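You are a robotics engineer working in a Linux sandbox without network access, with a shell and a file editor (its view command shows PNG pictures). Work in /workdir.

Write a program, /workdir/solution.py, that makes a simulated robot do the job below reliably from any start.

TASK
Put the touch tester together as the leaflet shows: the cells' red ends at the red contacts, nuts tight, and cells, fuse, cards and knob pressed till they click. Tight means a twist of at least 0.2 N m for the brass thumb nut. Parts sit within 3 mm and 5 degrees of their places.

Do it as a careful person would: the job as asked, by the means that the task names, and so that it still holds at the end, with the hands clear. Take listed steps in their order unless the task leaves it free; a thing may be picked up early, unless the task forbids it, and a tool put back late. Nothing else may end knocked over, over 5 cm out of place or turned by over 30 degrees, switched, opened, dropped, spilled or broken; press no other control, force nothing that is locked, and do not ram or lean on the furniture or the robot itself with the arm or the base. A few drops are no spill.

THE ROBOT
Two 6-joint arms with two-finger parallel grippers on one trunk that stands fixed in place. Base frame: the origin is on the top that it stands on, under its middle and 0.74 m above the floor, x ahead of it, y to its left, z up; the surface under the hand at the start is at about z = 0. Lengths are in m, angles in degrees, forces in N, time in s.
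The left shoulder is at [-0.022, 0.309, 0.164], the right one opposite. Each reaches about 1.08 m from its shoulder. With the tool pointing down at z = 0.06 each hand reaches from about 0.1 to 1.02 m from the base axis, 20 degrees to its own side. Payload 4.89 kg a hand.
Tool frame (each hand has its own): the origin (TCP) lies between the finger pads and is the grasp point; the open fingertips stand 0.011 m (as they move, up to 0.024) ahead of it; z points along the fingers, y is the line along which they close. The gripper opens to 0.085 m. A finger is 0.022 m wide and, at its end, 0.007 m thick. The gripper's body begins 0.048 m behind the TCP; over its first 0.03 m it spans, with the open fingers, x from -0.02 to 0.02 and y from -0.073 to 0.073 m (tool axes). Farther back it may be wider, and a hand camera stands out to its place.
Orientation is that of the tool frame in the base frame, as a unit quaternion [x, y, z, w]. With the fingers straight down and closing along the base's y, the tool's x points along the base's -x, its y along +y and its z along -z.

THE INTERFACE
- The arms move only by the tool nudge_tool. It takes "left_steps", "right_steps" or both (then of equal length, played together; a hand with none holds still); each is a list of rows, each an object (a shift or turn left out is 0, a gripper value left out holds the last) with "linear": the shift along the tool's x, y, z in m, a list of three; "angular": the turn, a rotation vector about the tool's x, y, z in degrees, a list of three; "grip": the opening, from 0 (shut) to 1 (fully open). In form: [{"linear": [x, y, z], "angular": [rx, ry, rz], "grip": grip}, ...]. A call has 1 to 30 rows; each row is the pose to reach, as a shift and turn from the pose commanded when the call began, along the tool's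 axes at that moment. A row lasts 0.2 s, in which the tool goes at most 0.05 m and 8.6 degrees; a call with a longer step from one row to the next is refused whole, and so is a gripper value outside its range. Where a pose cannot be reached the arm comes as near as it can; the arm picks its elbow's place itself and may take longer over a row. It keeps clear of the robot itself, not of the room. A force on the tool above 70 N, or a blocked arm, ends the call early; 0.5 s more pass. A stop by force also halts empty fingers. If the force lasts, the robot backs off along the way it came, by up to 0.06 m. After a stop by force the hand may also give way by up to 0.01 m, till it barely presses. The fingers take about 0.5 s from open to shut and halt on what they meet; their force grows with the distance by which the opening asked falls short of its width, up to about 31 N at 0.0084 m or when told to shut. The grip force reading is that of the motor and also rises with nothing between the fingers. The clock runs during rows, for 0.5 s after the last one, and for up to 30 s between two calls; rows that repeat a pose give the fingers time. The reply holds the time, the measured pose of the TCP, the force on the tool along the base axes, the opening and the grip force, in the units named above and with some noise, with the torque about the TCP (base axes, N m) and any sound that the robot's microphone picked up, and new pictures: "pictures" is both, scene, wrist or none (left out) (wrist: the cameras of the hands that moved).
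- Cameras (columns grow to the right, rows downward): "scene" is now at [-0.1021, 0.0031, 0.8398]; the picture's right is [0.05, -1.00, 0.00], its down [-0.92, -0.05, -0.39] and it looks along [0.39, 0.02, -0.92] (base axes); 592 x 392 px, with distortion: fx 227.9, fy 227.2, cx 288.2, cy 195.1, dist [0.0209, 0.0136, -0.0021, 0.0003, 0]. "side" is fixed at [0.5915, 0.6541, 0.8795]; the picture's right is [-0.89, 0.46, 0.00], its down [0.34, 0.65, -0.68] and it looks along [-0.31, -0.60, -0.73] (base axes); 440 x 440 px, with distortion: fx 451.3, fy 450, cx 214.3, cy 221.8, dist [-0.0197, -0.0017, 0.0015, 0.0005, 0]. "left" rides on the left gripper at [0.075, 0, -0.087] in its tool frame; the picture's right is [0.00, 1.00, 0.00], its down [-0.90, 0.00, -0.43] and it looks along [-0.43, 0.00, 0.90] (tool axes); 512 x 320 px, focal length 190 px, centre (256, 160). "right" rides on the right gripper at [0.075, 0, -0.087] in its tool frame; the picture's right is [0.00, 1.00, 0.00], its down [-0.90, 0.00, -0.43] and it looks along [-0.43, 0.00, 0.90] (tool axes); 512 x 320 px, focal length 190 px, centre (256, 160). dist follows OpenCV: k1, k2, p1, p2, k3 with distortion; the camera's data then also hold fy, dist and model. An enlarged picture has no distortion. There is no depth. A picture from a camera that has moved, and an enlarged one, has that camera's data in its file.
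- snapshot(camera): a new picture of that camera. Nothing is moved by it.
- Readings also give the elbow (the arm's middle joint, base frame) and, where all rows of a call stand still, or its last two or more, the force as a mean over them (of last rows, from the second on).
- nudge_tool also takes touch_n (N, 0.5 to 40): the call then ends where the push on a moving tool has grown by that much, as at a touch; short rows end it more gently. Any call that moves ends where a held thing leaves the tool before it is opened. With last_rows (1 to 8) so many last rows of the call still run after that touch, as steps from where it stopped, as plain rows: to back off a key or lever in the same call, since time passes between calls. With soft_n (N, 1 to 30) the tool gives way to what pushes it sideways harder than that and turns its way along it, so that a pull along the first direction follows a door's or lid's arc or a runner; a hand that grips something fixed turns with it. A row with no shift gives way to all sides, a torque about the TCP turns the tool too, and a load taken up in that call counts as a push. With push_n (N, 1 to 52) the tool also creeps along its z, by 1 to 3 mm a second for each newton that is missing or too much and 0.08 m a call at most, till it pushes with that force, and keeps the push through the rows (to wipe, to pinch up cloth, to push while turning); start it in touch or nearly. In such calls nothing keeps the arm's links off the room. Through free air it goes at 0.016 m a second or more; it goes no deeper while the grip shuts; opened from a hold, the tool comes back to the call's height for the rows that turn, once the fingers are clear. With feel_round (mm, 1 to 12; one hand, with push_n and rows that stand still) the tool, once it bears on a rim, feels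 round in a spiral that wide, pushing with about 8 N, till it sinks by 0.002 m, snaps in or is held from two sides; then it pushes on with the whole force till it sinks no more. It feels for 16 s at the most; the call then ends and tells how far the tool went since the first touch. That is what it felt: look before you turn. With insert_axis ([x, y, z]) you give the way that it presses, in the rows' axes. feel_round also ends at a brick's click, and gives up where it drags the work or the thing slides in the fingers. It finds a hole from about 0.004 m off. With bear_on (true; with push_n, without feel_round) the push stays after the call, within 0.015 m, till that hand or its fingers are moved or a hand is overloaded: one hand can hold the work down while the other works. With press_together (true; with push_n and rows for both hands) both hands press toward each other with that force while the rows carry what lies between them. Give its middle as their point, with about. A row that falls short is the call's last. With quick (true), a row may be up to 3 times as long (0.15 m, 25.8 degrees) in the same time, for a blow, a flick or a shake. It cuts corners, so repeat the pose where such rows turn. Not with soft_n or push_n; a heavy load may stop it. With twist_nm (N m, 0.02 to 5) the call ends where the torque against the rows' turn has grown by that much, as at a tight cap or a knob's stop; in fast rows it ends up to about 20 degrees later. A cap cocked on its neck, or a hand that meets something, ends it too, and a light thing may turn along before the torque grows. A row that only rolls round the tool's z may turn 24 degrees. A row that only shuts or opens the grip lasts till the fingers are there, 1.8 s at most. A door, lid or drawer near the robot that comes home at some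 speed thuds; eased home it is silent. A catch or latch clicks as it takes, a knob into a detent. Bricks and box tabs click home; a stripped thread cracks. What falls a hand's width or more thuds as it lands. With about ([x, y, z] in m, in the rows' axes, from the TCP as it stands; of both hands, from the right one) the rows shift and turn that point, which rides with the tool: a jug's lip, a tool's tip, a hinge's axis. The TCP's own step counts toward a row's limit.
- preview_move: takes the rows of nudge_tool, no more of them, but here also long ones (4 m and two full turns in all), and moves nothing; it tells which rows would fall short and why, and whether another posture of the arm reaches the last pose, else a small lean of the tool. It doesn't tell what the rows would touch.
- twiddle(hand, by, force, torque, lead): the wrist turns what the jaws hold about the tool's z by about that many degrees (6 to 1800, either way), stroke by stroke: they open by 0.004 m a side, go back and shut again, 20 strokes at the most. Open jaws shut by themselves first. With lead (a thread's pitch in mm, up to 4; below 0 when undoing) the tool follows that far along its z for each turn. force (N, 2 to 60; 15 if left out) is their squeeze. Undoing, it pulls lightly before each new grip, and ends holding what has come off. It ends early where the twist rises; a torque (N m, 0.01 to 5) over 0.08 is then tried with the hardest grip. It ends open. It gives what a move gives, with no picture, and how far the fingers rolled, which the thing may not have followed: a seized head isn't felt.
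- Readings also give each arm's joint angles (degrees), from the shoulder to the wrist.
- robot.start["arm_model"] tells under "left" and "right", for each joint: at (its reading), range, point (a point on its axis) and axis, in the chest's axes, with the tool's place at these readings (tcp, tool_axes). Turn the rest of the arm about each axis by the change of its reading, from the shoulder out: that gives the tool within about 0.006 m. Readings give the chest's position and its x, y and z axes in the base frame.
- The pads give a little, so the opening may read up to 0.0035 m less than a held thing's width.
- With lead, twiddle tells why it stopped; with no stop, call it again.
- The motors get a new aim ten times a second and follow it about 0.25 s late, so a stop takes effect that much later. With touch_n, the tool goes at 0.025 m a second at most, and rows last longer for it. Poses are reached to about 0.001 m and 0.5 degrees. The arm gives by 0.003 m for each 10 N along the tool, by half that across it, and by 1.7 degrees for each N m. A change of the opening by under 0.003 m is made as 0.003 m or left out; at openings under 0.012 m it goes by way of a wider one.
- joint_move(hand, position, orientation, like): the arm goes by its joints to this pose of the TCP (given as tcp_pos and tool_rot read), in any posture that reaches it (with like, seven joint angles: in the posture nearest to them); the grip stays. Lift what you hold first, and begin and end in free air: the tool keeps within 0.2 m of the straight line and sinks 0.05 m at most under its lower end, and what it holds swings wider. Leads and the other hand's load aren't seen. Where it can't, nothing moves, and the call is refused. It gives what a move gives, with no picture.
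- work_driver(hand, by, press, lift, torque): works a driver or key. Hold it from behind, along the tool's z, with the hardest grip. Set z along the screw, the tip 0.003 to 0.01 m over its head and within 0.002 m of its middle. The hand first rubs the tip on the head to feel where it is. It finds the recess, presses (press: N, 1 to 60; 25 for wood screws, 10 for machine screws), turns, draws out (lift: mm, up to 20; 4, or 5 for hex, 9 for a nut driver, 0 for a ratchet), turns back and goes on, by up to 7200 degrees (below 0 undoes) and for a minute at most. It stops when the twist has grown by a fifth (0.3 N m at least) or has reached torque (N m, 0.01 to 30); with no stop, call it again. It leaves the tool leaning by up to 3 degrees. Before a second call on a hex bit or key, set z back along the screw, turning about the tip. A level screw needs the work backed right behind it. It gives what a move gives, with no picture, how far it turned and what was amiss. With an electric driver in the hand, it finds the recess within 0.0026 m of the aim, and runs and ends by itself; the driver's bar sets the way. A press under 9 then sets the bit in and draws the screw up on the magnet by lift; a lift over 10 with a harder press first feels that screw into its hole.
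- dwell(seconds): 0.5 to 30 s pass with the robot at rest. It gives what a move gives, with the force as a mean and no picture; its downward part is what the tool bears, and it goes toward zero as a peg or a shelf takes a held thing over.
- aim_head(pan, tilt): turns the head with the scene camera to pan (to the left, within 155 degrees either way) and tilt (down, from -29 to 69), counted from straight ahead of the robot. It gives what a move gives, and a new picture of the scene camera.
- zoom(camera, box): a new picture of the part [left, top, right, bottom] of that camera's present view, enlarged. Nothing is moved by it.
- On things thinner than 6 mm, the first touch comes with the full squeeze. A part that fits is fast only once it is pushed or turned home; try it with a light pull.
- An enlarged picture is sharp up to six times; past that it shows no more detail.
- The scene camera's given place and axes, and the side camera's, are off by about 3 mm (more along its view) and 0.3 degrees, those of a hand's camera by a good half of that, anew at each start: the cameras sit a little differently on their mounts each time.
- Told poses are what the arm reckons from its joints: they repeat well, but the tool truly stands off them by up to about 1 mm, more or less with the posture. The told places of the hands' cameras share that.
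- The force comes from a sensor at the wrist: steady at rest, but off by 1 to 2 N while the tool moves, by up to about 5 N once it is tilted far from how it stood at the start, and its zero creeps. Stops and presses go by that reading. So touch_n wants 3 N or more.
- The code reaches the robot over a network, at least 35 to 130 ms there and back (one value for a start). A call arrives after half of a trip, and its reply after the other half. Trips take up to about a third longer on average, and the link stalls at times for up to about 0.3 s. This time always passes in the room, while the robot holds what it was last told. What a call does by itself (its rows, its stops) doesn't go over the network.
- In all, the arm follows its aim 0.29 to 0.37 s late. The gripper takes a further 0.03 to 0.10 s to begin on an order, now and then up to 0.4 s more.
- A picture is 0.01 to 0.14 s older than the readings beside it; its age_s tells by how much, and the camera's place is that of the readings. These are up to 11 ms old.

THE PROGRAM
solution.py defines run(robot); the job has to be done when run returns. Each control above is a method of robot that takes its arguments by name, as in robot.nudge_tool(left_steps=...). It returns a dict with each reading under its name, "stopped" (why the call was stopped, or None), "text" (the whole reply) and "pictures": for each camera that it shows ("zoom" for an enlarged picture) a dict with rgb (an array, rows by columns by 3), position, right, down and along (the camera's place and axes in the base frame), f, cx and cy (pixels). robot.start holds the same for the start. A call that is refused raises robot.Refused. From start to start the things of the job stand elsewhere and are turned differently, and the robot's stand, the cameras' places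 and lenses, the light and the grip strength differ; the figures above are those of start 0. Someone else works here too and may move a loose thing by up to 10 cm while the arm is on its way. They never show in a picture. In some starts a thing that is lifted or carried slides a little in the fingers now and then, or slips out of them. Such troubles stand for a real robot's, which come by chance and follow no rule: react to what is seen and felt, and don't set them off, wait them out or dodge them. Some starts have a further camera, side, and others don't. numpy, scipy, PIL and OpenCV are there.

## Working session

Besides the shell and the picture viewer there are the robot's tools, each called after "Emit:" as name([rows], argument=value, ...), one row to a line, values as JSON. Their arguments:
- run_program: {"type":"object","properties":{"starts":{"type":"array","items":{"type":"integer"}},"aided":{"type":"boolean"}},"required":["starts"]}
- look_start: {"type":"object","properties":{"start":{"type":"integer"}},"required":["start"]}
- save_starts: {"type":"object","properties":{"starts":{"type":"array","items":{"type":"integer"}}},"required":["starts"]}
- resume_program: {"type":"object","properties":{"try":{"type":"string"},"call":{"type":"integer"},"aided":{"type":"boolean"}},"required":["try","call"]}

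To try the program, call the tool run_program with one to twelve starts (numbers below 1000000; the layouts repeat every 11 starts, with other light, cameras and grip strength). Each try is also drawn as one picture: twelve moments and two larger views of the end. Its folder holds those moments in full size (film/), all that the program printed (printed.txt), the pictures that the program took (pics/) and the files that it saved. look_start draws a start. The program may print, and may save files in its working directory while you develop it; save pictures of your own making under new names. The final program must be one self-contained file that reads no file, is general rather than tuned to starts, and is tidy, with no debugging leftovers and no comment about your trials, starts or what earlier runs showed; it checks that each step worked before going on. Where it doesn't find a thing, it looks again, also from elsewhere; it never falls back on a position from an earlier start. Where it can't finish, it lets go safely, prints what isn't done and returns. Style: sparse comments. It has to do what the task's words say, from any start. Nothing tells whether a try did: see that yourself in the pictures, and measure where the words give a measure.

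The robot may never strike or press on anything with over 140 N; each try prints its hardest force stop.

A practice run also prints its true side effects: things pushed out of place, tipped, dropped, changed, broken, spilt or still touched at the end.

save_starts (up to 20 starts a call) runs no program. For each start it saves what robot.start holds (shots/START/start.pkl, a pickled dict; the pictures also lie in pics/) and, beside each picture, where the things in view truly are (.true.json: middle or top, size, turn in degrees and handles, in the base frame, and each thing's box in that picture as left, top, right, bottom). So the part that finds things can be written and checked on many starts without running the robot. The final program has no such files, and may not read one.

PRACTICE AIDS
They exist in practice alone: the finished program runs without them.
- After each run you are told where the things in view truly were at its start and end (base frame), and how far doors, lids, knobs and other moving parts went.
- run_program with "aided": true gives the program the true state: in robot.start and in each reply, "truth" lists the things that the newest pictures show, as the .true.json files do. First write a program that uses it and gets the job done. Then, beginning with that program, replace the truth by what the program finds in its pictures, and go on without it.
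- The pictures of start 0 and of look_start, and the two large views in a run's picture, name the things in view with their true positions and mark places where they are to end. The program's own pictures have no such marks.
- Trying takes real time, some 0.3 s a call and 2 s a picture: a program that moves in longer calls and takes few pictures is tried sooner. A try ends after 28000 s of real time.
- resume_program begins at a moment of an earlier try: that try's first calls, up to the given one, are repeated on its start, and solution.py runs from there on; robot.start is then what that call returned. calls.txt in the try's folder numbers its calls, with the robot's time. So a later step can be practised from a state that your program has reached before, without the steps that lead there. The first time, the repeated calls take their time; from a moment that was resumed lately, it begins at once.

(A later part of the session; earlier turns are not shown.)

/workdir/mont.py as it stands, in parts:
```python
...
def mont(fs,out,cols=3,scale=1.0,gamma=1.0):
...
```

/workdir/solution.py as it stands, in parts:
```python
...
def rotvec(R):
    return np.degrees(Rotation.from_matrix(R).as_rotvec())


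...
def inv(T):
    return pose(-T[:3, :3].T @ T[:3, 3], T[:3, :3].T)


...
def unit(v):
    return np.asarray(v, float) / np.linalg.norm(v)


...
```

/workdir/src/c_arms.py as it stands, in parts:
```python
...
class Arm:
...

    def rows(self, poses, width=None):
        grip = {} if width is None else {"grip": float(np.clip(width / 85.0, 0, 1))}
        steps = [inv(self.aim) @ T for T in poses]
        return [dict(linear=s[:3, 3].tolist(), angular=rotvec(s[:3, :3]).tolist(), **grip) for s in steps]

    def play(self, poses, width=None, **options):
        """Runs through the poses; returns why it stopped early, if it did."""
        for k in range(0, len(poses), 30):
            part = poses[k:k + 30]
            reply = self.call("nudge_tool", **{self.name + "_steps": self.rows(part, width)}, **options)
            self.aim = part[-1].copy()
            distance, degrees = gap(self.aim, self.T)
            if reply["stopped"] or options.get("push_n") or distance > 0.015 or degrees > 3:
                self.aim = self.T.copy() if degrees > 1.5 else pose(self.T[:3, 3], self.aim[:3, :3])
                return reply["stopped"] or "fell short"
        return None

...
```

```bash
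cd /workdir && cat exp/e5.py && cat truths.py mont.py && ls runs && cat runs/008_start3/printed.txt && ls runs/008_start3 runs/008_start3/pics
```

```text
class Room0:
    def distance(s,P,skip=()):
        return np.min([P[:,2]-0.06,np.maximum(0.47-P[:,0],P[:,2]-0.27),P[:,1]+0.82],axis=0)
def stops(arm):
    f=arm.chain.flip
    for psi,r in ((65,0.37),(28,0.37),(-12,0.35),(-52,0.32)):
        out=rot([0,0,psi])@EX; side=rot([0,0,psi+90])@EX
        yield pose(arm.chain.base*(1,1,0)+out*r*f+EZ*0.33,frame(-EZ,(side if psi<0 else -side)*f))
def run(robot):
    import pickle
    room=Room0(); L,R=Arm(robot,'left',room),Arm(robot,'right',room); L.other,R.other=R,L
    log=[]
    for a in (L,R): a.line(shifted(a.aim,EZ*max(0.01,0.36-a.aim[2,3])),0.04)
    for a in sorted((L,R),key=lambda a:abs(a.T[1,3])):
        print('park',a.go(pose(np.array([0.42,-0.55,0.33])*a.chain.flip,DOWN)))
        sc=a.calibrate(); print(a.name,'cal',round(sc,2),(a.correction[:3,3]*1000).round(2),rotvec(a.correction[:3,:3]).round(2),(a.mount[:3,3]*1000).round(2))
        a.fingers(85)
    for a in (L,R):
        for T in stops(a):
            ok=a.go(T)
            if not ok: print('no way',a.name,T[:3,3]); continue
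            for bx in ((0,0,256,160),(256,0,512,160),(0,120,256,280),(256,120,512,280)):
                v=a.picture(bx); log.append(dict(hand=a.name,rgb=v.rgb,f=v.f,c=v.centre,T=v.T,told=v.told,tool=v.tool,width=a.width,poses={x.name:x.T for x in(L,R)}))
        print('park',a.go(pose(np.array([0.42,-0.55,0.33])*a.chain.flip,DOWN)))
    pickle.dump((log,robot.start.get('truth')),open('survey.pkl','wb'))
import json,glob,pickle,sys
def things(s):
    out=[]
    for f in sorted(glob.glob(f'shots/{s}/pics/*.true.json')):
        for t in json.load(open(f))['things']:
            if not any(t['name']==o['name'] and t['centre']==o['centre'] for o in out): out.append(t)
    return out
if __name__=='__main__':
  for s in sys.argv[1:]:
    st=pickle.load(open(f'shots/{s}/start.pkl','rb'))
    print('==',s,st['left_tcp_pos'],st['right_tcp_pos'],st.get('head pan, tilt'),list(st['pictures']),st['pictures']['scene']['position'], st['chest position'])
    for t in sorted(things(s),key=lambda t:t['name']):
        print('  ',t['name'],t['centre'],t['size'],t['yaw'],t['tilt'],{k:v for k,v in t.items() if k not in('name','centre','size','yaw','tilt','box','foot_top_z')} or '')
import sys,glob
from PIL import Image,ImageDraw
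def mont(fs,out,cols=3,scale=1.0,gamma=1.0):
    ims=[Image.open(f).convert('RGB') if isinstance(f,str) else f for f in fs]
    w=int(max(i.width for i in ims)*scale);h=int(max(i.height for i in ims)*scale)
    W=Image.new('RGB',(w*min(cols,len(ims)),h*((len(ims)+cols-1)//cols)))
    for k,(f,im) in enumerate(zip(fs,ims)):
        if gamma!=1: im=im.point(lambda v:int(255*(v/255)**gamma))
        im=im.resize((int(im.width*scale),int(im.height*scale)),Image.LANCZOS)
        if isinstance(f,str): ImageDraw.Draw(im).text((2,2),f.split('/')[-1][:-4],fill=(255,255,0))
        W.paste(im,((k%cols)*w,(k//cols)*h))
    W.save(out)
if __name__=='__main__':
    # mont.py RUN nums(comma/ranges) [cols scale gamma]
    run=sorted(glob.glob(f'runs/{int(sys.argv[1]):03d}_*'))[0] if '_' not in sys.argv[1] else 'runs/'+sys.argv[1]
    ns=[]
    for p in sys.argv[2].split(','):
        a=p.split('-'); ns+=list(range(int(a[0]),int(a[-1])+1))
    fs=[f for n in ns for f in sorted(glob.glob(f'{run}/pics/{n:03d}_*.png'))]
    a=sys.argv[3:]
    mont(fs,'v/m.png',int(a[0]) if a else 3,float(a[1]) if len(a)>1 else 1,float(a[2]) if len(a)>2 else 1)
002_start2
003_start7
004_start3
005_start3
006_start3
007_start3
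008_start3
park True
left cal 0.77 [-1.28 -0.92 -1.73] [ 0.05  0.04 -0.13] [ 75.5   -0.43 -87.7 ]
park True
right cal 0.68 [-0.31 -0.57 -2.34] [-0.08  0.    0.03] [ 74.94  -0.32 -87.44]
no way left [0.40225166 0.49276909 0.33      ]
no way left [0.25691167 0.67216344 0.33      ]
park True
no way right [ 0.40225166 -0.49276909  0.33      ]
no way right [ 0.25691167 -0.67216344  0.33      ]
park True
runs/008_start3:
calls.txt
film
film.png
pics
printed.txt
solution.py
survey.pkl

runs/008_start3/pics:
000_left.json
000_left.png
000_right.json
000_right.png
000_scene.json
000_scene.png
000_side.json
000_side.png
008_zoom.json
008_zoom.png
009_zoom.json
009_zoom.png
013_zoom.json
013_zoom.png
014_zoom.json
014_zoom.png
017_zoom.json
017_zoom.png
024_zoom.json
024_zoom.png
025_zoom.json
025_zoom.png
029_zoom.json
029_zoom.png
030_zoom.json
030_zoom.png
033_zoom.json
033_zoom.png
039_zoom.json
039_zoom.png
040_zoom.json
040_zoom.png
041_zoom.json
041_zoom.png
042_zoom.json
042_zoom.png
045_zoom.json
045_zoom.png
046_zoom.json
046_zoom.png
047_zoom.json
047_zoom.png
048_zoom.json
048_zoom.png
059_zoom.json
059_zoom.png
060_zoom.json
060_zoom.png
061_zoom.json
061_zoom.png
062_zoom.json
062_zoom.png
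065_zoom.json
065_zoom.png
066_zoom.json
066_zoom.png
067_zoom.json
067_zoom.png
068_zoom.json
068_zoom.png
```

```bash
cd /workdir && python mont.py 8 39-42,45-48,59-62,65-68 4 0.75 && python truths.py 3 && cat runs/008_start3/calls.txt | tail -40
```

```text
== 3 [0.5603, 0.0301, 0.337] [0.4545, -0.4121, 0.3163] None ['scene', 'right', 'left', 'side'] [0.4262 1.0982 0.8671] [-0.0001, -0.0, 0.164]
   blue model card [0.326, -0.3, 0.026] [0.008, 0.03, 0.042] -88.0 1 
   brass thumb nut [0.062, 0.19, 0.007] [0.026, 0.026, 0.014] 105.0 0 
   brass thumb nut [0.22, 0.449, 0.007] [0.026, 0.026, 0.014] 23.0 0 
   cell [0.189, -0.377, 0.009] [0.065, 0.018, 0.018] 67.0 9 
   cell [0.323, -0.445, 0.011] [0.065, 0.018, 0.018] -66.0 10 
   cell rest [0.362, -0.388, 0.007] [0.06, 0.11, 0.013] -81.0 0 
   fuse [0.434, -0.132, 0.003] [0.005, 0.019, 0.02] 59.0 90 
   main board [0.111, -0.165, 0.018] [0.15, 0.05, 0.036] -88.0 0 
   red model card [0.322, -0.204, 0.026] [0.008, 0.03, 0.042] -88.0 1 
   round knob [0.116, 0.317, 0.008] [0.022, 0.022, 0.016] 15.0 0 
   sealed cragfil carton [0.617, -0.435, 0.052] [0.1, 0.165, 0.103] -92.0 0 
   tester cover [0.329, 0.267, 0.014] [0.21, 0.18, 0.028] -13.0 0 
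   tester leaflet [0.574, -0.006, 0.133] [0.42, 0.193, 0.265] -89.0 0 
   touch tester chassis [0.3, 0.01, 0.026] [0.21, 0.18, 0.051] -91.0 0 
   white model card [0.32, -0.173, 0.026] [0.008, 0.03, 0.042] -88.0 1 
   yellow model card [0.324, -0.268, 0.026] [0.008, 0.03, 0.042] -88.0 1 
27 26.9 s nudge_tool
28 28.0 s dwell
29 28.1 s zoom
30 30.8 s nudge_tool
31 30.9 s preview_move
32 37.0 s nudge_tool
33 37.1 s zoom
34 37.2 s zoom
35 37.4 s zoom
36 37.5 s zoom
37 37.6 s preview_move
38 39.7 s nudge_tool
39 39.9 s zoom
40 40.0 s zoom
41 40.1 s zoom
42 40.2 s zoom
43 40.3 s preview_move
44 40.4 s preview_move
45 40.5 s preview_move
46 40.7 s preview_move
47 40.8 s preview_move
48 45.8 s nudge_tool
49 45.9 s preview_move
50 52.0 s nudge_tool
51 52.1 s zoom
52 52.2 s zoom
53 52.3 s zoom
54 52.4 s zoom
55 52.5 s preview_move
56 54.7 s nudge_tool
57 54.8 s zoom
58 54.9 s zoom
59 55.0 s zoom
60 55.1 s zoom
61 55.3 s preview_move
62 55.4 s preview_move
63 55.5 s preview_move
64 55.6 s preview_move
65 55.7 s preview_move
66 60.7 s nudge_tool
```

View /workdir/start0/pics/000_scene.png

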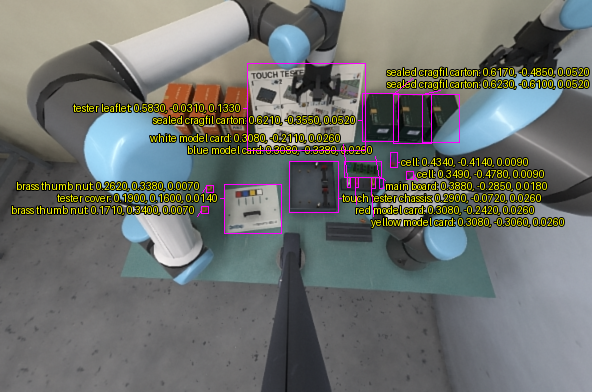

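View /workdir/v/m.png

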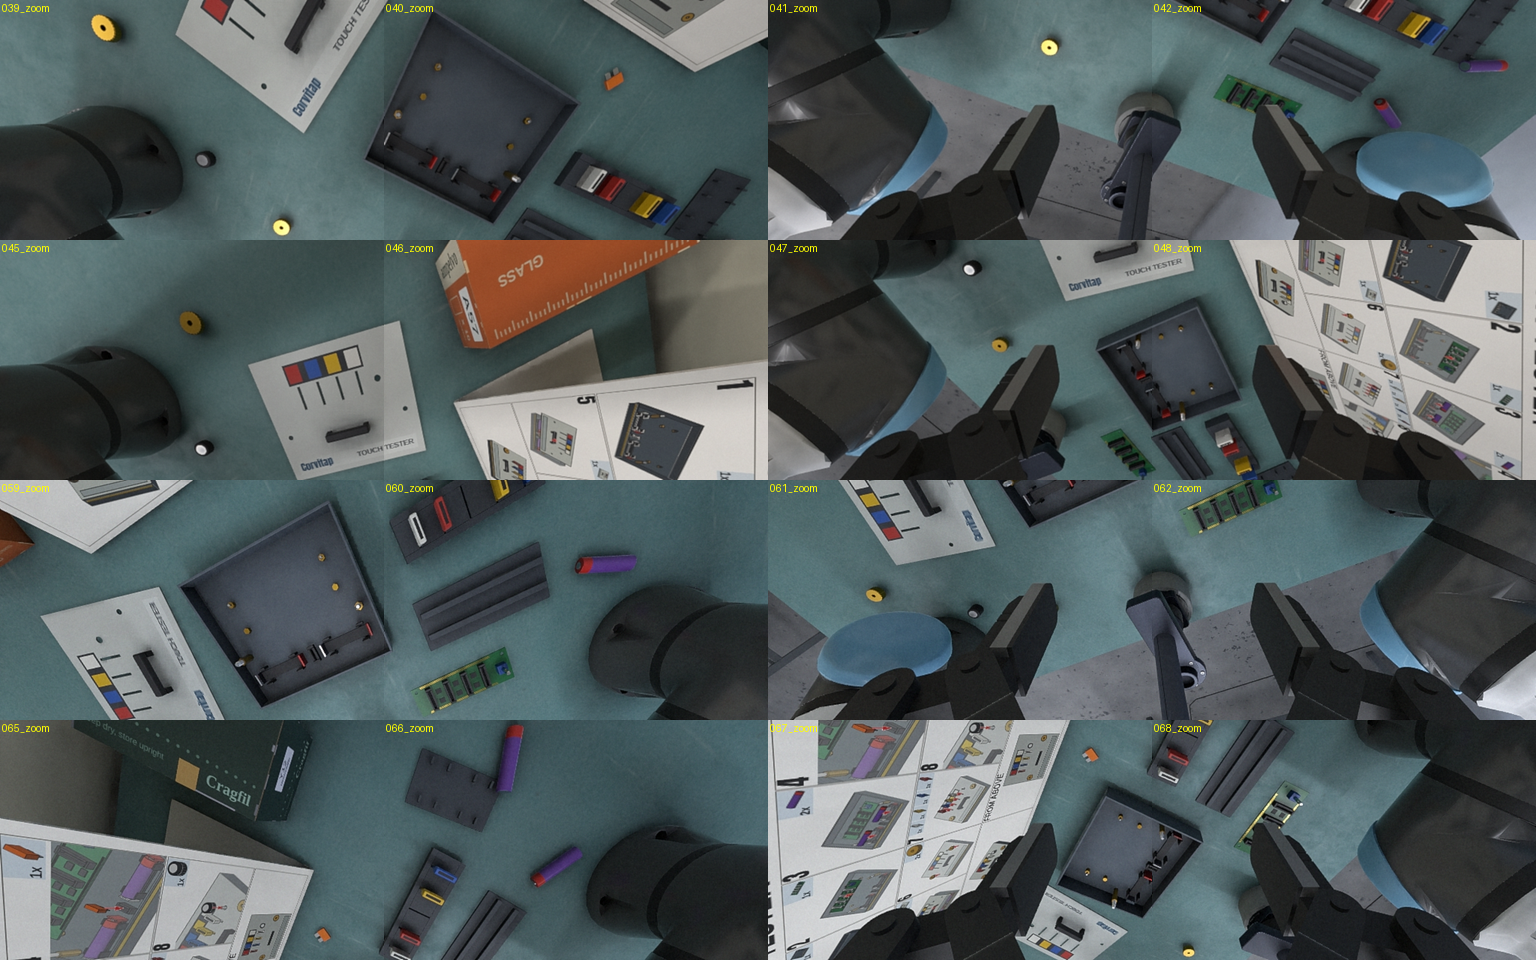

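```bash
cd /workdir && cat > build.sh <<'EOF'
#!/bin/sh
# build.sh [extra files]  -> solution.py
cat src/[a-z]_*.py "$@" > solution.py && python -c "import ast;ast.parse(open('solution.py').read())" && wc -l solution.py
EOF
chmod +x build.sh
python - <<'EOF'
import re
s=open('src/c_arms.py').read()
old=s[s.index("    def rows(self, poses, width=None):"):s.index("    def play(self")]
new='''    def rows(self, poses, width=None):
        grip = {} if width is None else {"grip": float(np.clip(width / 85.0, 0, 1))}
        rows, last = [], np.zeros(3)
        for step in (inv(self.aim) @ T for T in poses):
            turn = rotvec(step[:3, :3])
            last = min(turn, turn - 360 * unit(turn + 1e-12), key=lambda v: np.linalg.norm(v - last))
            rows.append(dict(linear=step[:3, 3].tolist(), angular=last.tolist(), **grip))
        return rows

'''
s=s.replace(old,new)
open('src/c_arms.py','w').write(s)
e=open('exp/e5.py').read()
e=e.replace("    import pickle\n","""    import pickle
    pv=robot.preview_move
    def spy(**k):
        try: r=pv(**k)
        except robot.Refused as x: print('refused',x); raise
        if 'every row is in reach' not in r['text']: print(r['text'][:400])
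        return r
    robot.preview_move=spy
""")
open('exp/e5.py','w').write(e)
EOF
./build.sh exp/e5.py
```

```text
808 solution.py
```

Emit:
run_program(starts=[5], aided=true)

```text
start 5: the program ran to its end; ended at 84 s after 84 calls; force stops 0; side effects: none; picture: runs/009_start5/film.png
truly, at the start (base frame, m): touch tester chassis middle [0.175, -0.152, 0.026], turned -168.0 degrees; main board middle [0.199, -0.512, 0.031], turned 4.0 degrees; tester cover middle [0.244, 0.132, 0.014], turned -102.0 degrees; cell middle [0.231, -0.612, 0.009], turned 132.0 degrees; cell middle [0.336, -0.578, 0.009], turned 18.0 degrees; fuse middle [0.347, -0.464, 0.003], turned -13.0 degrees; brass thumb nut middle [0.071, 0.237, 0.007], turned 60.0 degrees; brass thumb nut middle [0.32, 0.313, 0.007], turned 165.0 degrees; round knob middle [0.383, 0.223, 0.008], turned 109.0 degrees; red model card middle [0.362, -0.235, 0.026], turned -88.0 degrees; blue model card middle [0.365, -0.331, 0.026], turned -88.0 degrees; yellow model card middle [0.364, -0.299, 0.026], turned -88.0 degrees; white model card middle [0.36, -0.204, 0.026], turned -88.0 degrees; tester leaflet middle [0.531, -0.146, 0.133], turned -88.0 degrees; sealed cragfil carton middle [0.617, -0.585, 0.052], turned -92.0 degrees; sealed cragfil carton middle [0.623, -0.71, 0.052], turned -88.0 degrees
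truly, at the end (base frame, m): touch tester chassis middle [0.175, -0.152, 0.026], turned -168.0 degrees; main board middle [0.199, -0.512, 0.031], turned 4.0 degrees; tester cover middle [0.244, 0.132, 0.014], turned -102.0 degrees; cell middle [0.231, -0.612, 0.009], turned 132.0 degrees; cell middle [0.336, -0.578, 0.009], turned 18.0 degrees; fuse middle [0.347, -0.464, 0.003], turned -13.0 degrees; brass thumb nut middle [0.071, 0.237, 0.007], turned 60.0 degrees; brass thumb nut middle [0.32, 0.313, 0.007], turned 165.0 degrees; round knob middle [0.383, 0.223, 0.008], turned 109.0 degrees; red model card middle [0.362, -0.235, 0.026], turned -88.0 degrees; blue model card middle [0.365, -0.331, 0.026], turned -88.0 degrees; yellow model card middle [0.364, -0.299, 0.026], turned -88.0 degrees; white model card middle [0.36, -0.204, 0.026], turned -88.0 degrees; sealed cragfil carton middle [0.617, -0.585, 0.052], turned -92.0 degrees; sealed cragfil carton middle [0.621, -0.455, 0.052], turned -89.0 degrees; sealed ampelvo carton middle [0.615, 0.415, 0.051], turned -90.0 degrees
park True
left cal 0.75 [ 1.13  1.74 -1.44] [ 0.03 -0.08 -0.02] [ 75.3   -0.45 -87.8 ]
park True
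right cal 0.5 [-0.92 -0.17  2.52] [-0.25 -0.01  0.03] [ 75.02   0.   -88.05]
park True
park True
```

```bash
cd /workdir && python mont.py 9 8-33 5 0.6
```

```text
(no output)
```

Emit:
run_program(starts=[0,1,2,14,4,6,7,8,9,10], aided=true)

```text
start 0: the program ran to its end; ended at 84 s after 85 calls; force stops 0; side effects: none; picture: runs/010_start0/film.png
truly, at the start (base frame, m): touch tester chassis middle [0.29, -0.072, 0.026], turned 2.0 degrees; main board middle [0.388, -0.285, 0.018], turned 83.0 degrees; tester cover middle [0.19, 0.16, 0.014], turned -80.0 degrees; cell middle [0.349, -0.478, 0.009], turned 29.0 degrees; cell middle [0.434, -0.414, 0.009], turned 166.0 degrees; brass thumb nut middle [0.171, 0.34, 0.007], turned 112.0 degrees; brass thumb nut middle [0.262, 0.338, 0.007], turned 140.0 degrees; round knob middle [0.218, 0.45, 0.008], turned -176.0 degrees; red model card middle [0.308, -0.242, 0.026], turned -90.0 degrees; blue model card middle [0.308, -0.338, 0.026], turned -90.0 degrees; yellow model card middle [0.308, -0.306, 0.026], turned -90.0 degrees; white model card middle [0.308, -0.211, 0.026], turned -90.0 degrees; tester leaflet middle [0.583, -0.031, 0.133], turned -81.0 degrees; sealed cragfil carton middle [0.623, -0.61, 0.052], turned -88.0 degrees; sealed cragfil carton middle [0.617, -0.485, 0.052], turned -92.0 degrees; sealed cragfil carton middle [0.621, -0.355, 0.052], turned -89.0 degrees
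truly, at the end (base frame, m): touch tester chassis middle [0.29, -0.072, 0.026], turned 2.0 degrees; main board middle [0.388, -0.285, 0.018], turned 83.0 degrees; tester cover middle [0.19, 0.16, 0.014], turned -80.0 degrees; cell middle [0.349, -0.478, 0.009], turned 29.0 degrees; cell middle [0.434, -0.414, 0.009], turned 166.0 degrees; brass thumb nut middle [0.171, 0.34, 0.007], turned 112.0 degrees; brass thumb nut middle [0.262, 0.338, 0.007], turned 140.0 degrees; round knob middle [0.218, 0.45, 0.008], turned -176.0 degrees; red model card middle [0.308, -0.242, 0.026], turned -90.0 degrees; blue model card middle [0.308, -0.338, 0.026], turned -90.0 degrees; yellow model card middle [0.308, -0.306, 0.026], turned -90.0 degrees; white model card middle [0.308, -0.211, 0.026], turned -90.0 degrees; sealed ampelvo carton middle [0.615, 0.515, 0.051], turned -90.0 degrees; sealed cragfil carton middle [0.617, -0.485, 0.052], turned -92.0 degrees; sealed cragfil carton middle [0.623, -0.61, 0.052], turned -88.0 degrees; sealed ampelvo carton middle [0.619, 0.39, 0.051], turned -88.0 degrees
park True
left cal 0.78 [-0.63 -0.13 -1.46] [0.11 0.06 0.08] [ 74.8    0.57 -87.8 ]
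park True
right cal 0.61 [-1.43  1.62 -1.33] [-0.04  0.04  0.07] [ 75.22  -0.1  -87.69]
park True
park True

start 1: the program ran to its end; ended at 87 s after 84 calls; force stops 0; side effects: none; picture: runs/010_start1/film.png
truly, at the start (base frame, m): touch tester chassis middle [0.218, 0.006, 0.026], turned -18.0 degrees; main board middle [0.04, -0.215, 0.028], turned -3.0 degrees; tester cover middle [0.218, 0.249, 0.014], turned -88.0 degrees; cell middle [0.288, -0.458, 0.009], turned -126.0 degrees; cell middle [0.345, -0.406, 0.009], turned 40.0 degrees; fuse middle [0.362, -0.248, 0.003], turned 127.0 degrees; brass thumb nut middle [0.288, 0.418, 0.007], turned -91.0 degrees; brass thumb nut middle [0.24, 0.515, 0.007], turned -4.0 degrees; round knob middle [0.349, 0.426, 0.008], turned -157.0 degrees; red model card middle [0.247, -0.183, 0.026], turned -87.0 degrees; blue model card middle [0.252, -0.278, 0.026], turned -87.0 degrees; yellow model card middle [0.25, -0.246, 0.026], turned -87.0 degrees; white model card middle [0.246, -0.151, 0.026], turned -87.0 degrees; tester leaflet middle [0.514, 0.012, 0.133], turned -104.0 degrees; sealed cragfil carton middle [0.567, -0.435, 0.052], turned -92.0 degrees; sealed cragfil carton middle [0.573, -0.56, 0.052], turned -88.0 degrees
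truly, at the end (base frame, m): touch tester chassis middle [0.218, 0.006, 0.026], turned -18.0 degrees; main board middle [0.04, -0.215, 0.028], turned -3.0 degrees; tester cover middle [0.218, 0.249, 0.014], turned -88.0 degrees; cell middle [0.288, -0.458, 0.009], turned -126.0 degrees; cell middle [0.345, -0.406, 0.009], turned 40.0 degrees; fuse middle [0.362, -0.248, 0.003], turned 127.0 degrees; brass thumb nut middle [0.288, 0.418, 0.007], turned -91.0 degrees; brass thumb nut middle [0.24, 0.515, 0.007], turned -4.0 degrees; round knob middle [0.349, 0.426, 0.008], turned -157.0 degrees; red model card middle [0.247, -0.183, 0.026], turned -87.0 degrees; blue model card middle [0.252, -0.278, 0.026], turned -87.0 degrees; yellow model card middle [0.25, -0.246, 0.026], turned -87.0 degrees; white model card middle [0.246, -0.151, 0.026], turned -87.0 degrees; sealed ampelvo carton middle [0.565, 0.565, 0.051], turned -90.0 degrees; sealed cragfil carton middle [0.573, -0.56, 0.052], turned -88.0 degrees; sealed ampelvo carton middle [0.569, 0.44, 0.051], turned -88.0 degrees
park True
left cal 0.75 [-1.5  -0.09  4.7 ] [-0.    0.01 -0.2 ] [ 75.4   0.9 -87.9]
park True
right cal 0.66 [ 1.04 -1.81  0.34] [-0.08 -0.19  0.11] [ 75.3   0.3 -88. ]
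park True
park True

start 2: the program ran to its end; ended at 82 s after 84 calls; force stops 0; side effects: none; picture: runs/010_start2/film.png
truly, at the start (base frame, m): touch tester chassis middle [0.308, 0.058, 0.026], turned -82.0 degrees; main board middle [0.083, -0.174, 0.026], turned -84.0 degrees; tester cover middle [0.309, 0.31, 0.014], turned -7.0 degrees; cell middle [0.16, -0.343, 0.009], turned 65.0 degrees; cell middle [0.254, -0.208, 0.009], turned 116.0 degrees; fuse middle [0.293, -0.132, 0.003], turned -85.0 degrees; brass thumb nut middle [0.355, 0.555, 0.007], turned 74.0 degrees; brass thumb nut middle [0.376, 0.473, 0.007], turned 126.0 degrees; round knob middle [0.199, 0.441, 0.008], turned -107.0 degrees; red model card middle [0.387, -0.147, 0.026], turned -82.0 degrees; blue model card middle [0.401, -0.242, 0.026], turned -82.0 degrees; yellow model card middle [0.396, -0.21, 0.026], turned -82.0 degrees; white model card middle [0.382, -0.116, 0.026], turned -82.0 degrees; sealed ampelvo carton middle [0.611, 0.36, 0.051], turned -92.0 degrees; sealed cragfil carton middle [0.621, -0.255, 0.052], turned -89.0 degrees; sealed cragfil carton middle [0.617, -0.385, 0.052], turned -93.0 degrees
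truly, at the end (base frame, m): touch tester chassis middle [0.308, 0.058, 0.026], turned -82.0 degrees; main board middle [0.083, -0.174, 0.026], turned -84.0 degrees; tester cover middle [0.309, 0.31, 0.014], turned -7.0 degrees; cell middle [0.16, -0.343, 0.009], turned 65.0 degrees; cell middle [0.254, -0.208, 0.009], turned 116.0 degrees; fuse middle [0.293, -0.132, 0.003], turned -85.0 degrees; brass thumb nut middle [0.355, 0.555, 0.007], turned 74.0 degrees; brass thumb nut middle [0.376, 0.473, 0.007], turned 126.0 degrees; round knob middle [0.199, 0.441, 0.008], turned -107.0 degrees; red model card middle [0.387, -0.147, 0.026], turned -82.0 degrees; blue model card middle [0.401, -0.242, 0.026], turned -82.0 degrees; yellow model card middle [0.396, -0.21, 0.026], turned -82.0 degrees; white model card middle [0.382, -0.116, 0.026], turned -82.0 degrees; sealed ampelvo carton middle [0.615, 0.615, 0.051], turned -90.0 degrees; sealed cragfil carton middle [0.623, -0.51, 0.052], turned -88.0 degrees; sealed ampelvo carton middle [0.619, 0.49, 0.051], turned -88.0 degrees
park True
right cal 0.6 [-0.31 -0.38  1.88] [-0.17  0.02 -0.15] [ 75.2   -0.14 -87.8 ]
park True
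left cal 0.77 [-1.67  1.88  2.31] [ 0.21 -0.06  0.08] [ 75.8    0.7  -87.64]
park True
park True

start 14: the program ran to its end; ended at 81 s after 84 calls; force stops 0; side effects: none; picture: runs/010_start14/film.png
truly, at the start (base frame, m): touch tester chassis middle [0.3, 0.01, 0.026], turned -91.0 degrees; main board middle [0.111, -0.165, 0.018], turned -88.0 degrees; tester cover middle [0.329, 0.267, 0.014], turned -13.0 degrees; cell middle [0.189, -0.377, 0.009], turned 67.0 degrees; cell middle [0.323, -0.445, 0.011], turned -66.0 degrees; fuse middle [0.434, -0.132, 0.003], turned 59.0 degrees; brass thumb nut middle [0.062, 0.19, 0.007], turned 105.0 degrees; brass thumb nut middle [0.22, 0.449, 0.007], turned 23.0 degrees; round knob middle [0.116, 0.317, 0.008], turned 15.0 degrees; red model card middle [0.322, -0.204, 0.026], turned -88.0 degrees; blue model card middle [0.326, -0.3, 0.026], turned -88.0 degrees; yellow model card middle [0.324, -0.268, 0.026], turned -88.0 degrees; white model card middle [0.32, -0.173, 0.026], turned -88.0 degrees; sealed cragfil carton middle [0.617, -0.435, 0.052], turned -92.0 degrees; sealed cragfil carton middle [0.623, -0.56, 0.052], turned -88.0 degrees; tester leaflet middle [0.574, -0.006, 0.133], turned -89.0 degrees
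truly, at the end (base frame, m): touch tester chassis middle [0.3, 0.01, 0.026], turned -91.0 degrees; main board middle [0.111, -0.165, 0.018], turned -88.0 degrees; tester cover middle [0.329, 0.267, 0.014], turned -13.0 degrees; cell middle [0.189, -0.377, 0.009], turned 67.0 degrees; cell middle [0.323, -0.445, 0.011], turned -66.0 degrees; fuse middle [0.434, -0.132, 0.003], turned 59.0 degrees; brass thumb nut middle [0.062, 0.19, 0.007], turned 105.0 degrees; brass thumb nut middle [0.22, 0.449, 0.007], turned 23.0 degrees; round knob middle [0.116, 0.317, 0.008], turned 15.0 degrees; red model card middle [0.322, -0.204, 0.026], turned -88.0 degrees; blue model card middle [0.326, -0.3, 0.026], turned -88.0 degrees; yellow model card middle [0.324, -0.268, 0.026], turned -88.0 degrees; white model card middle [0.32, -0.173, 0.026], turned -88.0 degrees; sealed ampelvo carton middle [0.615, 0.565, 0.051], turned -90.0 degrees; sealed cragfil carton middle [0.623, -0.56, 0.052], turned -88.0 degrees; sealed ampelvo carton middle [0.619, 0.44, 0.051], turned -88.0 degrees
park True
left cal 0.79 [ 0.81 -2.    1.42] [0.28 0.07 0.12] [ 75.   -0.7 -87.5]
park True
right cal 0.68 [ 1.32 -0.96  1.7 ] [-0.06 -0.03 -0.16] [ 75.26  -0.34 -87.87]
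park True
park True

start 4: the program ran to its end; ended at 82 s after 85 calls; force stops 0; side effects: none; picture: runs/010_start4/film.png
truly, at the start (base frame, m): touch tester chassis middle [0.306, -0.057, 0.026], turned 178.0 degrees; main board middle [0.068, -0.134, 0.028], turned -146.0 degrees; tester cover middle [0.198, 0.223, 0.014], turned -171.0 degrees; cell middle [0.303, -0.42, 0.013], turned -3.0 degrees; cell middle [0.402, -0.4, 0.009], turned 12.0 degrees; fuse middle [0.358, -0.265, 0.003], turned -152.0 degrees; brass thumb nut middle [0.194, 0.394, 0.007], turned -33.0 degrees; brass thumb nut middle [0.319, 0.423, 0.007], turned -95.0 degrees; round knob middle [0.403, 0.342, 0.008], turned 100.0 degrees; red model card middle [0.3, -0.245, 0.026], turned -94.0 degrees; blue model card middle [0.294, -0.34, 0.026], turned -94.0 degrees; yellow model card middle [0.296, -0.308, 0.026], turned -94.0 degrees; white model card middle [0.302, -0.214, 0.026], turned -94.0 degrees; sealed cragfil carton middle [0.617, -0.485, 0.052], turned -92.0 degrees; sealed cragfil carton middle [0.623, -0.61, 0.052], turned -88.0 degrees; sealed cragfil carton middle [0.621, -0.355, 0.052], turned -89.0 degrees
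truly, at the end (base frame, m): touch tester chassis middle [0.306, -0.057, 0.026], turned 178.0 degrees; main board middle [0.068, -0.134, 0.028], turned -146.0 degrees; tester cover middle [0.198, 0.223, 0.014], turned -171.0 degrees; cell middle [0.303, -0.42, 0.013], turned -3.0 degrees; cell middle [0.402, -0.4, 0.009], turned 12.0 degrees; fuse middle [0.358, -0.265, 0.003], turned -152.0 degrees; brass thumb nut middle [0.194, 0.394, 0.007], turned -33.0 degrees; brass thumb nut middle [0.319, 0.423, 0.007], turned -95.0 degrees; round knob middle [0.403, 0.342, 0.008], turned 100.0 degrees; red model card middle [0.3, -0.245, 0.026], turned -94.0 degrees; blue model card middle [0.294, -0.34, 0.026], turned -94.0 degrees; yellow model card middle [0.296, -0.308, 0.026], turned -94.0 degrees; white model card middle [0.302, -0.214, 0.026], turned -94.0 degrees; sealed ampelvo carton middle [0.615, 0.515, 0.051], turned -90.0 degrees; sealed cragfil carton middle [0.617, -0.485, 0.052], turned -92.0 degrees; sealed cragfil carton middle [0.623, -0.61, 0.052], turned -88.0 degrees
park True
left cal 0.79 [ 1.81 -0.36  3.01] [0.09 0.15 0.  ] [ 75.5   -1.05 -87.6 ]
park True
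right cal 0.61 [ 1.38 -0.52 -3.37] [-0.28  0.16  0.01] [ 75.12  -0.5  -87.75]
park True
park True

start 6: the program ran to its end; ended at 86 s after 84 calls; force stops 0; side effects: none; picture: runs/010_start6/film.png
truly, at the start (base frame, m): touch tester chassis middle [0.296, -0.053, 0.026], turned -100.0 degrees; main board middle [0.087, -0.216, 0.031], turned -170.0 degrees; tester cover middle [0.329, 0.231, 0.014], turned 90.0 degrees; cell middle [0.355, -0.543, 0.009], turned -104.0 degrees; cell middle [0.428, -0.395, 0.009], turned 78.0 degrees; fuse middle [0.385, -0.245, 0.003], turned 77.0 degrees; brass thumb nut middle [0.096, 0.298, 0.007], turned 39.0 degrees; brass thumb nut middle [0.173, 0.187, 0.007], turned -100.0 degrees; round knob middle [0.192, 0.453, 0.008], turned 48.0 degrees; red model card middle [0.308, -0.242, 0.026], turned -90.0 degrees; blue model card middle [0.308, -0.338, 0.026], turned -90.0 degrees; yellow model card middle [0.308, -0.306, 0.026], turned -90.0 degrees; white model card middle [0.308, -0.211, 0.026], turned -90.0 degrees; tester leaflet middle [0.588, -0.051, 0.133], turned -87.0 degrees; sealed cragfil carton middle [0.617, -0.485, 0.052], turned -92.0 degrees; sealed cragfil carton middle [0.623, -0.61, 0.052], turned -88.0 degrees
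truly, at the end (base frame, m): touch tester chassis middle [0.296, -0.053, 0.026], turned -100.0 degrees; main board middle [0.087, -0.216, 0.031], turned -170.0 degrees; tester cover middle [0.329, 0.231, 0.014], turned 90.0 degrees; cell middle [0.355, -0.543, 0.009], turned -104.0 degrees; cell middle [0.428, -0.395, 0.009], turned 78.0 degrees; fuse middle [0.385, -0.245, 0.003], turned 77.0 degrees; brass thumb nut middle [0.096, 0.298, 0.007], turned 39.0 degrees; brass thumb nut middle [0.173, 0.187, 0.007], turned -100.0 degrees; round knob middle [0.192, 0.453, 0.008], turned 48.0 degrees; red model card middle [0.308, -0.242, 0.026], turned -90.0 degrees; blue model card middle [0.308, -0.338, 0.026], turned -90.0 degrees; yellow model card middle [0.308, -0.306, 0.026], turned -90.0 degrees; white model card middle [0.308, -0.211, 0.026], turned -90.0 degrees; sealed ampelvo carton middle [0.615, 0.515, 0.051], turned -90.0 degrees; sealed cragfil carton middle [0.617, -0.485, 0.052], turned -92.0 degrees; sealed cragfil carton middle [0.623, -0.61, 0.052], turned -88.0 degrees
park True
left cal 0.78 [ 1.94 -1.16 -0.01] [0.04 0.01 0.19] [ 74.3    0.31 -87.76]
park True
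right cal 0.6 [-0.75  0.97  1.91] [ 0.03  0.13 -0.06] [ 75.1    0.25 -87.74]
park True
park True

start 7: the program crashed; ended at 82 s after 78 calls; force stops 1, the hardest at 76 N; side effects: none; picture: runs/010_start7/film.png
truly, at the start (base frame, m): touch tester chassis middle [0.22, 0.141, 0.026], turned -84.0 degrees; main board middle [0.124, -0.093, 0.025], turned -174.0 degrees; tester cover middle [0.297, 0.407, 0.014], turned 77.0 degrees; cell middle [0.11, -0.201, 0.009], turned 25.0 degrees; cell middle [0.249, -0.305, 0.009], turned -34.0 degrees; fuse middle [0.247, -0.076, 0.008], turned 0.0 degrees; brass thumb nut middle [0.257, 0.572, 0.007], turned 31.0 degrees; brass thumb nut middle [0.339, 0.57, 0.007], turned -79.0 degrees; round knob middle [0.382, 0.62, 0.008], turned 126.0 degrees; red model card middle [0.373, 0.02, 0.026], turned -90.0 degrees; blue model card middle [0.372, -0.076, 0.026], turned -90.0 degrees; yellow model card middle [0.372, -0.044, 0.026], turned -90.0 degrees; white model card middle [0.373, 0.051, 0.026], turned -90.0 degrees; sealed cragfil carton middle [0.621, -0.155, 0.052], turned -89.0 degrees; tester leaflet middle [0.531, 0.162, 0.133], turned -87.0 degrees; slotted card holder middle [0.372, -0.013, 0.009], turned -90.0 degrees
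truly, at the end (base frame, m): touch tester chassis middle [0.22, 0.141, 0.026], turned -84.0 degrees; main board middle [0.124, -0.093, 0.025], turned -174.0 degrees; tester cover middle [0.297, 0.407, 0.014], turned 77.0 degrees; cell middle [0.11, -0.201, 0.009], turned 25.0 degrees; cell middle [0.249, -0.305, 0.009], turned -34.0 degrees; fuse middle [0.247, -0.076, 0.008], turned 0.0 degrees; brass thumb nut middle [0.257, 0.572, 0.007], turned 31.0 degrees; brass thumb nut middle [0.339, 0.57, 0.007], turned -79.0 degrees; round knob middle [0.382, 0.62, 0.008], turned 126.0 degrees; red model card middle [0.373, 0.02, 0.026], turned -90.0 degrees; blue model card middle [0.372, -0.076, 0.026], turned -90.0 degrees; yellow model card middle [0.372, -0.044, 0.026], turned -90.0 degrees; white model card middle [0.373, 0.051, 0.026], turned -90.0 degrees; sealed ampelvo carton middle [0.619, 0.59, 0.051], turned -88.0 degrees; sealed ampelvo carton middle [0.611, 0.46, 0.051], turned -92.0 degrees; sealed ampelvo carton middle [0.615, 0.715, 0.051], turned -90.0 degrees
park True
right cal 0.66 [ 1.61 -1.02 -0.36] [-0.01  0.14  0.08] [ 75.1  -0.1 -87.8]
park True
left cal 0.76 [-1.6  -0.8  -1.75] [-0.15 -0.02 -0.11] [ 75.1    0.55 -87.78]
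park True
Traceback (most recent call last):
  File "solution.py", line 803, in run
    ok=a.go(T)
  File "solution.py", line 727, in go
    raise Setback(f"the {self.name} arm was stopped on its way: {stopped}")
<run_path>.Setback: the right arm was stopped on its way: stopped in row 7 (right hand): the force on the tool passed its limit at 76 N (the readings are from after the stop); the commanded pose is now the measured one

start 8: the program ran to its end; ended at 83 s after 84 calls; force stops 0; side effects: none; picture: runs/010_start8/film.png
truly, at the start (base frame, m): touch tester chassis middle [0.229, 0.039, 0.026], turned -10.0 degrees; main board middle [0.096, -0.174, 0.02], turned 118.0 degrees; tester cover middle [0.234, 0.28, 0.014], turned -94.0 degrees; cell middle [0.401, -0.417, 0.009], turned -133.0 degrees; cell middle [0.416, -0.243, 0.009], turned 23.0 degrees; fuse middle [0.383, -0.155, 0.003], turned -159.0 degrees; brass thumb nut middle [0.01, 0.276, 0.007], turned 50.0 degrees; brass thumb nut middle [0.243, 0.55, 0.007], turned -168.0 degrees; round knob middle [0.161, 0.482, 0.008], turned 78.0 degrees; red model card middle [0.308, -0.142, 0.026], turned -90.0 degrees; blue model card middle [0.308, -0.238, 0.026], turned -90.0 degrees; yellow model card middle [0.308, -0.206, 0.026], turned -90.0 degrees; white model card middle [0.308, -0.111, 0.026], turned -90.0 degrees; tester leaflet middle [0.56, 0.04, 0.133], turned -78.0 degrees; sealed cragfil carton middle [0.617, -0.385, 0.052], turned -92.0 degrees; sealed cragfil carton middle [0.623, -0.51, 0.052], turned -88.0 degrees
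truly, at the end (base frame, m): touch tester chassis middle [0.229, 0.039, 0.026], turned -10.0 degrees; main board middle [0.096, -0.174, 0.02], turned 118.0 degrees; tester cover middle [0.234, 0.28, 0.014], turned -94.0 degrees; cell middle [0.401, -0.417, 0.009], turned -133.0 degrees; cell middle [0.416, -0.243, 0.009], turned 23.0 degrees; fuse middle [0.383, -0.155, 0.003], turned -159.0 degrees; brass thumb nut middle [0.01, 0.276, 0.007], turned 50.0 degrees; brass thumb nut middle [0.243, 0.55, 0.007], turned -168.0 degrees; round knob middle [0.161, 0.482, 0.008], turned 78.0 degrees; red model card middle [0.308, -0.142, 0.026], turned -90.0 degrees; blue model card middle [0.308, -0.238, 0.026], turned -90.0 degrees; yellow model card middle [0.308, -0.206, 0.026], turned -90.0 degrees; white model card middle [0.308, -0.111, 0.026], turned -90.0 degrees; sealed ampelvo carton middle [0.615, 0.615, 0.051], turned -90.0 degrees; sealed ampelvo carton middle [0.619, 0.49, 0.051], turned -88.0 degrees; sealed cragfil carton middle [0.623, -0.51, 0.052], turned -88.0 degrees
park True
left cal 0.79 [ 1.38  0.06 -1.43] [-0.04  0.   -0.08] [ 75.94   0.49 -87.88]
park True
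right cal 0.67 [ 0.47  1.63 -0.71] [-0.1  -0.02 -0.02] [ 75.12   0.17 -87.96]
park True
park True

start 9: the program crashed; ended at 82 s after 78 calls; force stops 1, the hardest at 79 N; side effects: none; picture: runs/010_start9/film.png
truly, at the start (base frame, m): touch tester chassis middle [0.257, 0.155, 0.026], turned 81.0 degrees; main board middle [0.142, -0.101, 0.026], turned -10.0 degrees; tester cover middle [0.247, 0.406, 0.014], turned -96.0 degrees; cell middle [0.126, -0.243, 0.013], turned -18.0 degrees; cell middle [0.47, -0.149, 0.009], turned 165.0 degrees; fuse middle [0.378, -0.039, 0.003], turned 79.0 degrees; brass thumb nut middle [0.217, 0.6, 0.007], turned -49.0 degrees; brass thumb nut middle [0.465, 0.462, 0.007], turned -16.0 degrees; round knob middle [0.323, 0.587, 0.008], turned -56.0 degrees; red model card middle [0.308, -0.038, 0.026], turned -84.0 degrees; blue model card middle [0.318, -0.134, 0.026], turned -84.0 degrees; yellow model card middle [0.315, -0.102, 0.026], turned -84.0 degrees; white model card middle [0.305, -0.007, 0.026], turned -84.0 degrees; sealed ampelvo carton middle [0.611, 0.46, 0.051], turned -92.0 degrees; sealed cragfil carton middle [0.621, -0.155, 0.052], turned -89.0 degrees; sealed ampelvo carton middle [0.619, 0.59, 0.051], turned -88.0 degrees
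truly, at the end (base frame, m): touch tester chassis middle [0.257, 0.155, 0.026], turned 81.0 degrees; main board middle [0.142, -0.101, 0.026], turned -10.0 degrees; tester cover middle [0.247, 0.406, 0.014], turned -96.0 degrees; cell middle [0.126, -0.243, 0.013], turned -18.0 degrees; cell middle [0.47, -0.149, 0.009], turned 165.0 degrees; fuse middle [0.378, -0.039, 0.003], turned 79.0 degrees; brass thumb nut middle [0.217, 0.6, 0.007], turned -49.0 degrees; brass thumb nut middle [0.465, 0.462, 0.007], turned -16.0 degrees; round knob middle [0.323, 0.587, 0.008], turned -56.0 degrees; red model card middle [0.308, -0.038, 0.026], turned -84.0 degrees; blue model card middle [0.318, -0.134, 0.026], turned -84.0 degrees; yellow model card middle [0.315, -0.102, 0.026], turned -84.0 degrees; white model card middle [0.305, -0.007, 0.026], turned -84.0 degrees; sealed ampelvo carton middle [0.619, 0.59, 0.051], turned -88.0 degrees; sealed ampelvo carton middle [0.611, 0.46, 0.051], turned -92.0 degrees; sealed ampelvo carton middle [0.615, 0.715, 0.051], turned -90.0 degrees
park True
right cal 0.7 [-2.72  1.13  0.66] [-0.    0.01  0.03] [ 74.9    0.25 -87.74]
park True
left cal 0.78 [ 0.76 -1.51 -3.26] [ 0.14  0.16 -0.06] [ 75.22   0.73 -87.8 ]
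park True
Traceback (most recent call last):
  File "solution.py", line 803, in run
    ok=a.go(T)
  File "solution.py", line 727, in go
    raise Setback(f"the {self.name} arm was stopped on its way: {stopped}")
<run_path>.Setback: the right arm was stopped on its way: stopped in row 7 (right hand): the force on the tool passed its limit at 79 N (the readings are from after the stop); the commanded pose is now the measured one

start 10: the program ran to its end; ended at 84 s after 84 calls; force stops 0; side effects: none; picture: runs/010_start10/film.png
truly, at the start (base frame, m): touch tester chassis middle [0.295, -0.161, 0.026], turned -94.0 degrees; main board middle [0.069, -0.584, 0.02], turned 84.0 degrees; tester cover middle [0.224, 0.131, 0.014], turned -110.0 degrees; cell middle [0.301, -0.588, 0.009], turned -41.0 degrees; cell middle [0.471, -0.497, 0.009], turned 83.0 degrees; fuse middle [0.386, -0.306, 0.003], turned -26.0 degrees; brass thumb nut middle [0.209, 0.341, 0.007], turned -160.0 degrees; brass thumb nut middle [0.46, 0.211, 0.007], turned -62.0 degrees; round knob middle [0.168, 0.292, 0.008], turned 54.0 degrees; red model card middle [0.304, -0.35, 0.026], turned -91.0 degrees; blue model card middle [0.303, -0.446, 0.026], turned -91.0 degrees; yellow model card middle [0.304, -0.414, 0.026], turned -91.0 degrees; white model card middle [0.304, -0.319, 0.026], turned -91.0 degrees; tester leaflet middle [0.553, -0.156, 0.133], turned -79.0 degrees; sealed cragfil carton middle [0.621, -0.455, 0.052], turned -89.0 degrees; slotted card holder middle [0.304, -0.382, 0.009], turned -91.0 degrees
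truly, at the end (base frame, m): touch tester chassis middle [0.295, -0.161, 0.026], turned -94.0 degrees; tester cover middle [0.224, 0.131, 0.014], turned -110.0 degrees; cell middle [0.301, -0.588, 0.009], turned -41.0 degrees; cell middle [0.471, -0.497, 0.009], turned 83.0 degrees; fuse middle [0.386, -0.306, 0.003], turned -26.0 degrees; brass thumb nut middle [0.209, 0.341, 0.007], turned -160.0 degrees; brass thumb nut middle [0.46, 0.211, 0.007], turned -62.0 degrees; round knob middle [0.168, 0.292, 0.008], turned 54.0 degrees; red model card middle [0.304, -0.35, 0.026], turned -91.0 degrees; blue model card middle [0.303, -0.446, 0.026], turned -91.0 degrees; yellow model card middle [0.304, -0.414, 0.026], turned -91.0 degrees; white model card middle [0.304, -0.319, 0.026], turned -91.0 degrees; sealed cragfil carton middle [0.617, -0.585, 0.052], turned -93.0 degrees; sealed cragfil carton middle [0.621, -0.455, 0.052], turned -89.0 degrees; sealed ampelvo carton middle [0.615, 0.415, 0.051], turned -90.0 degrees; sealed cragfil carton middle [0.623, -0.71, 0.052], turned -88.0 degrees
park True
left cal 0.79 [ 0.3  -1.53 -1.16] [0.16 0.06 0.15] [ 74.9   -0.22 -87.9 ]
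park True
right cal 0.66 [ 0.68 -2.    1.77] [ 0.02  0.07 -0.1 ] [ 74.95   0.11 -87.73]
park True
park True
```

```bash
cd /workdir && python - <<'EOF'
from mont import mont
import glob
fs=[f'runs/010_start{s}/pics/000_scene.png' for s in (7,9,10,2)]+sorted(glob.glob('runs/010_start7/pics/*_zoom.png'))[-8:]
mont(fs,'v/m.png',4,0.65)
EOF
ls runs/010_start7/film
```

```text
00_0s.png
01_6s.png
02_11s.png
03_18s.png
04_24s.png
05_29s.png
06_50s.png
07_55s.png
08_61s.png
09_67s.png
10_77s.png
11_82s.png
```

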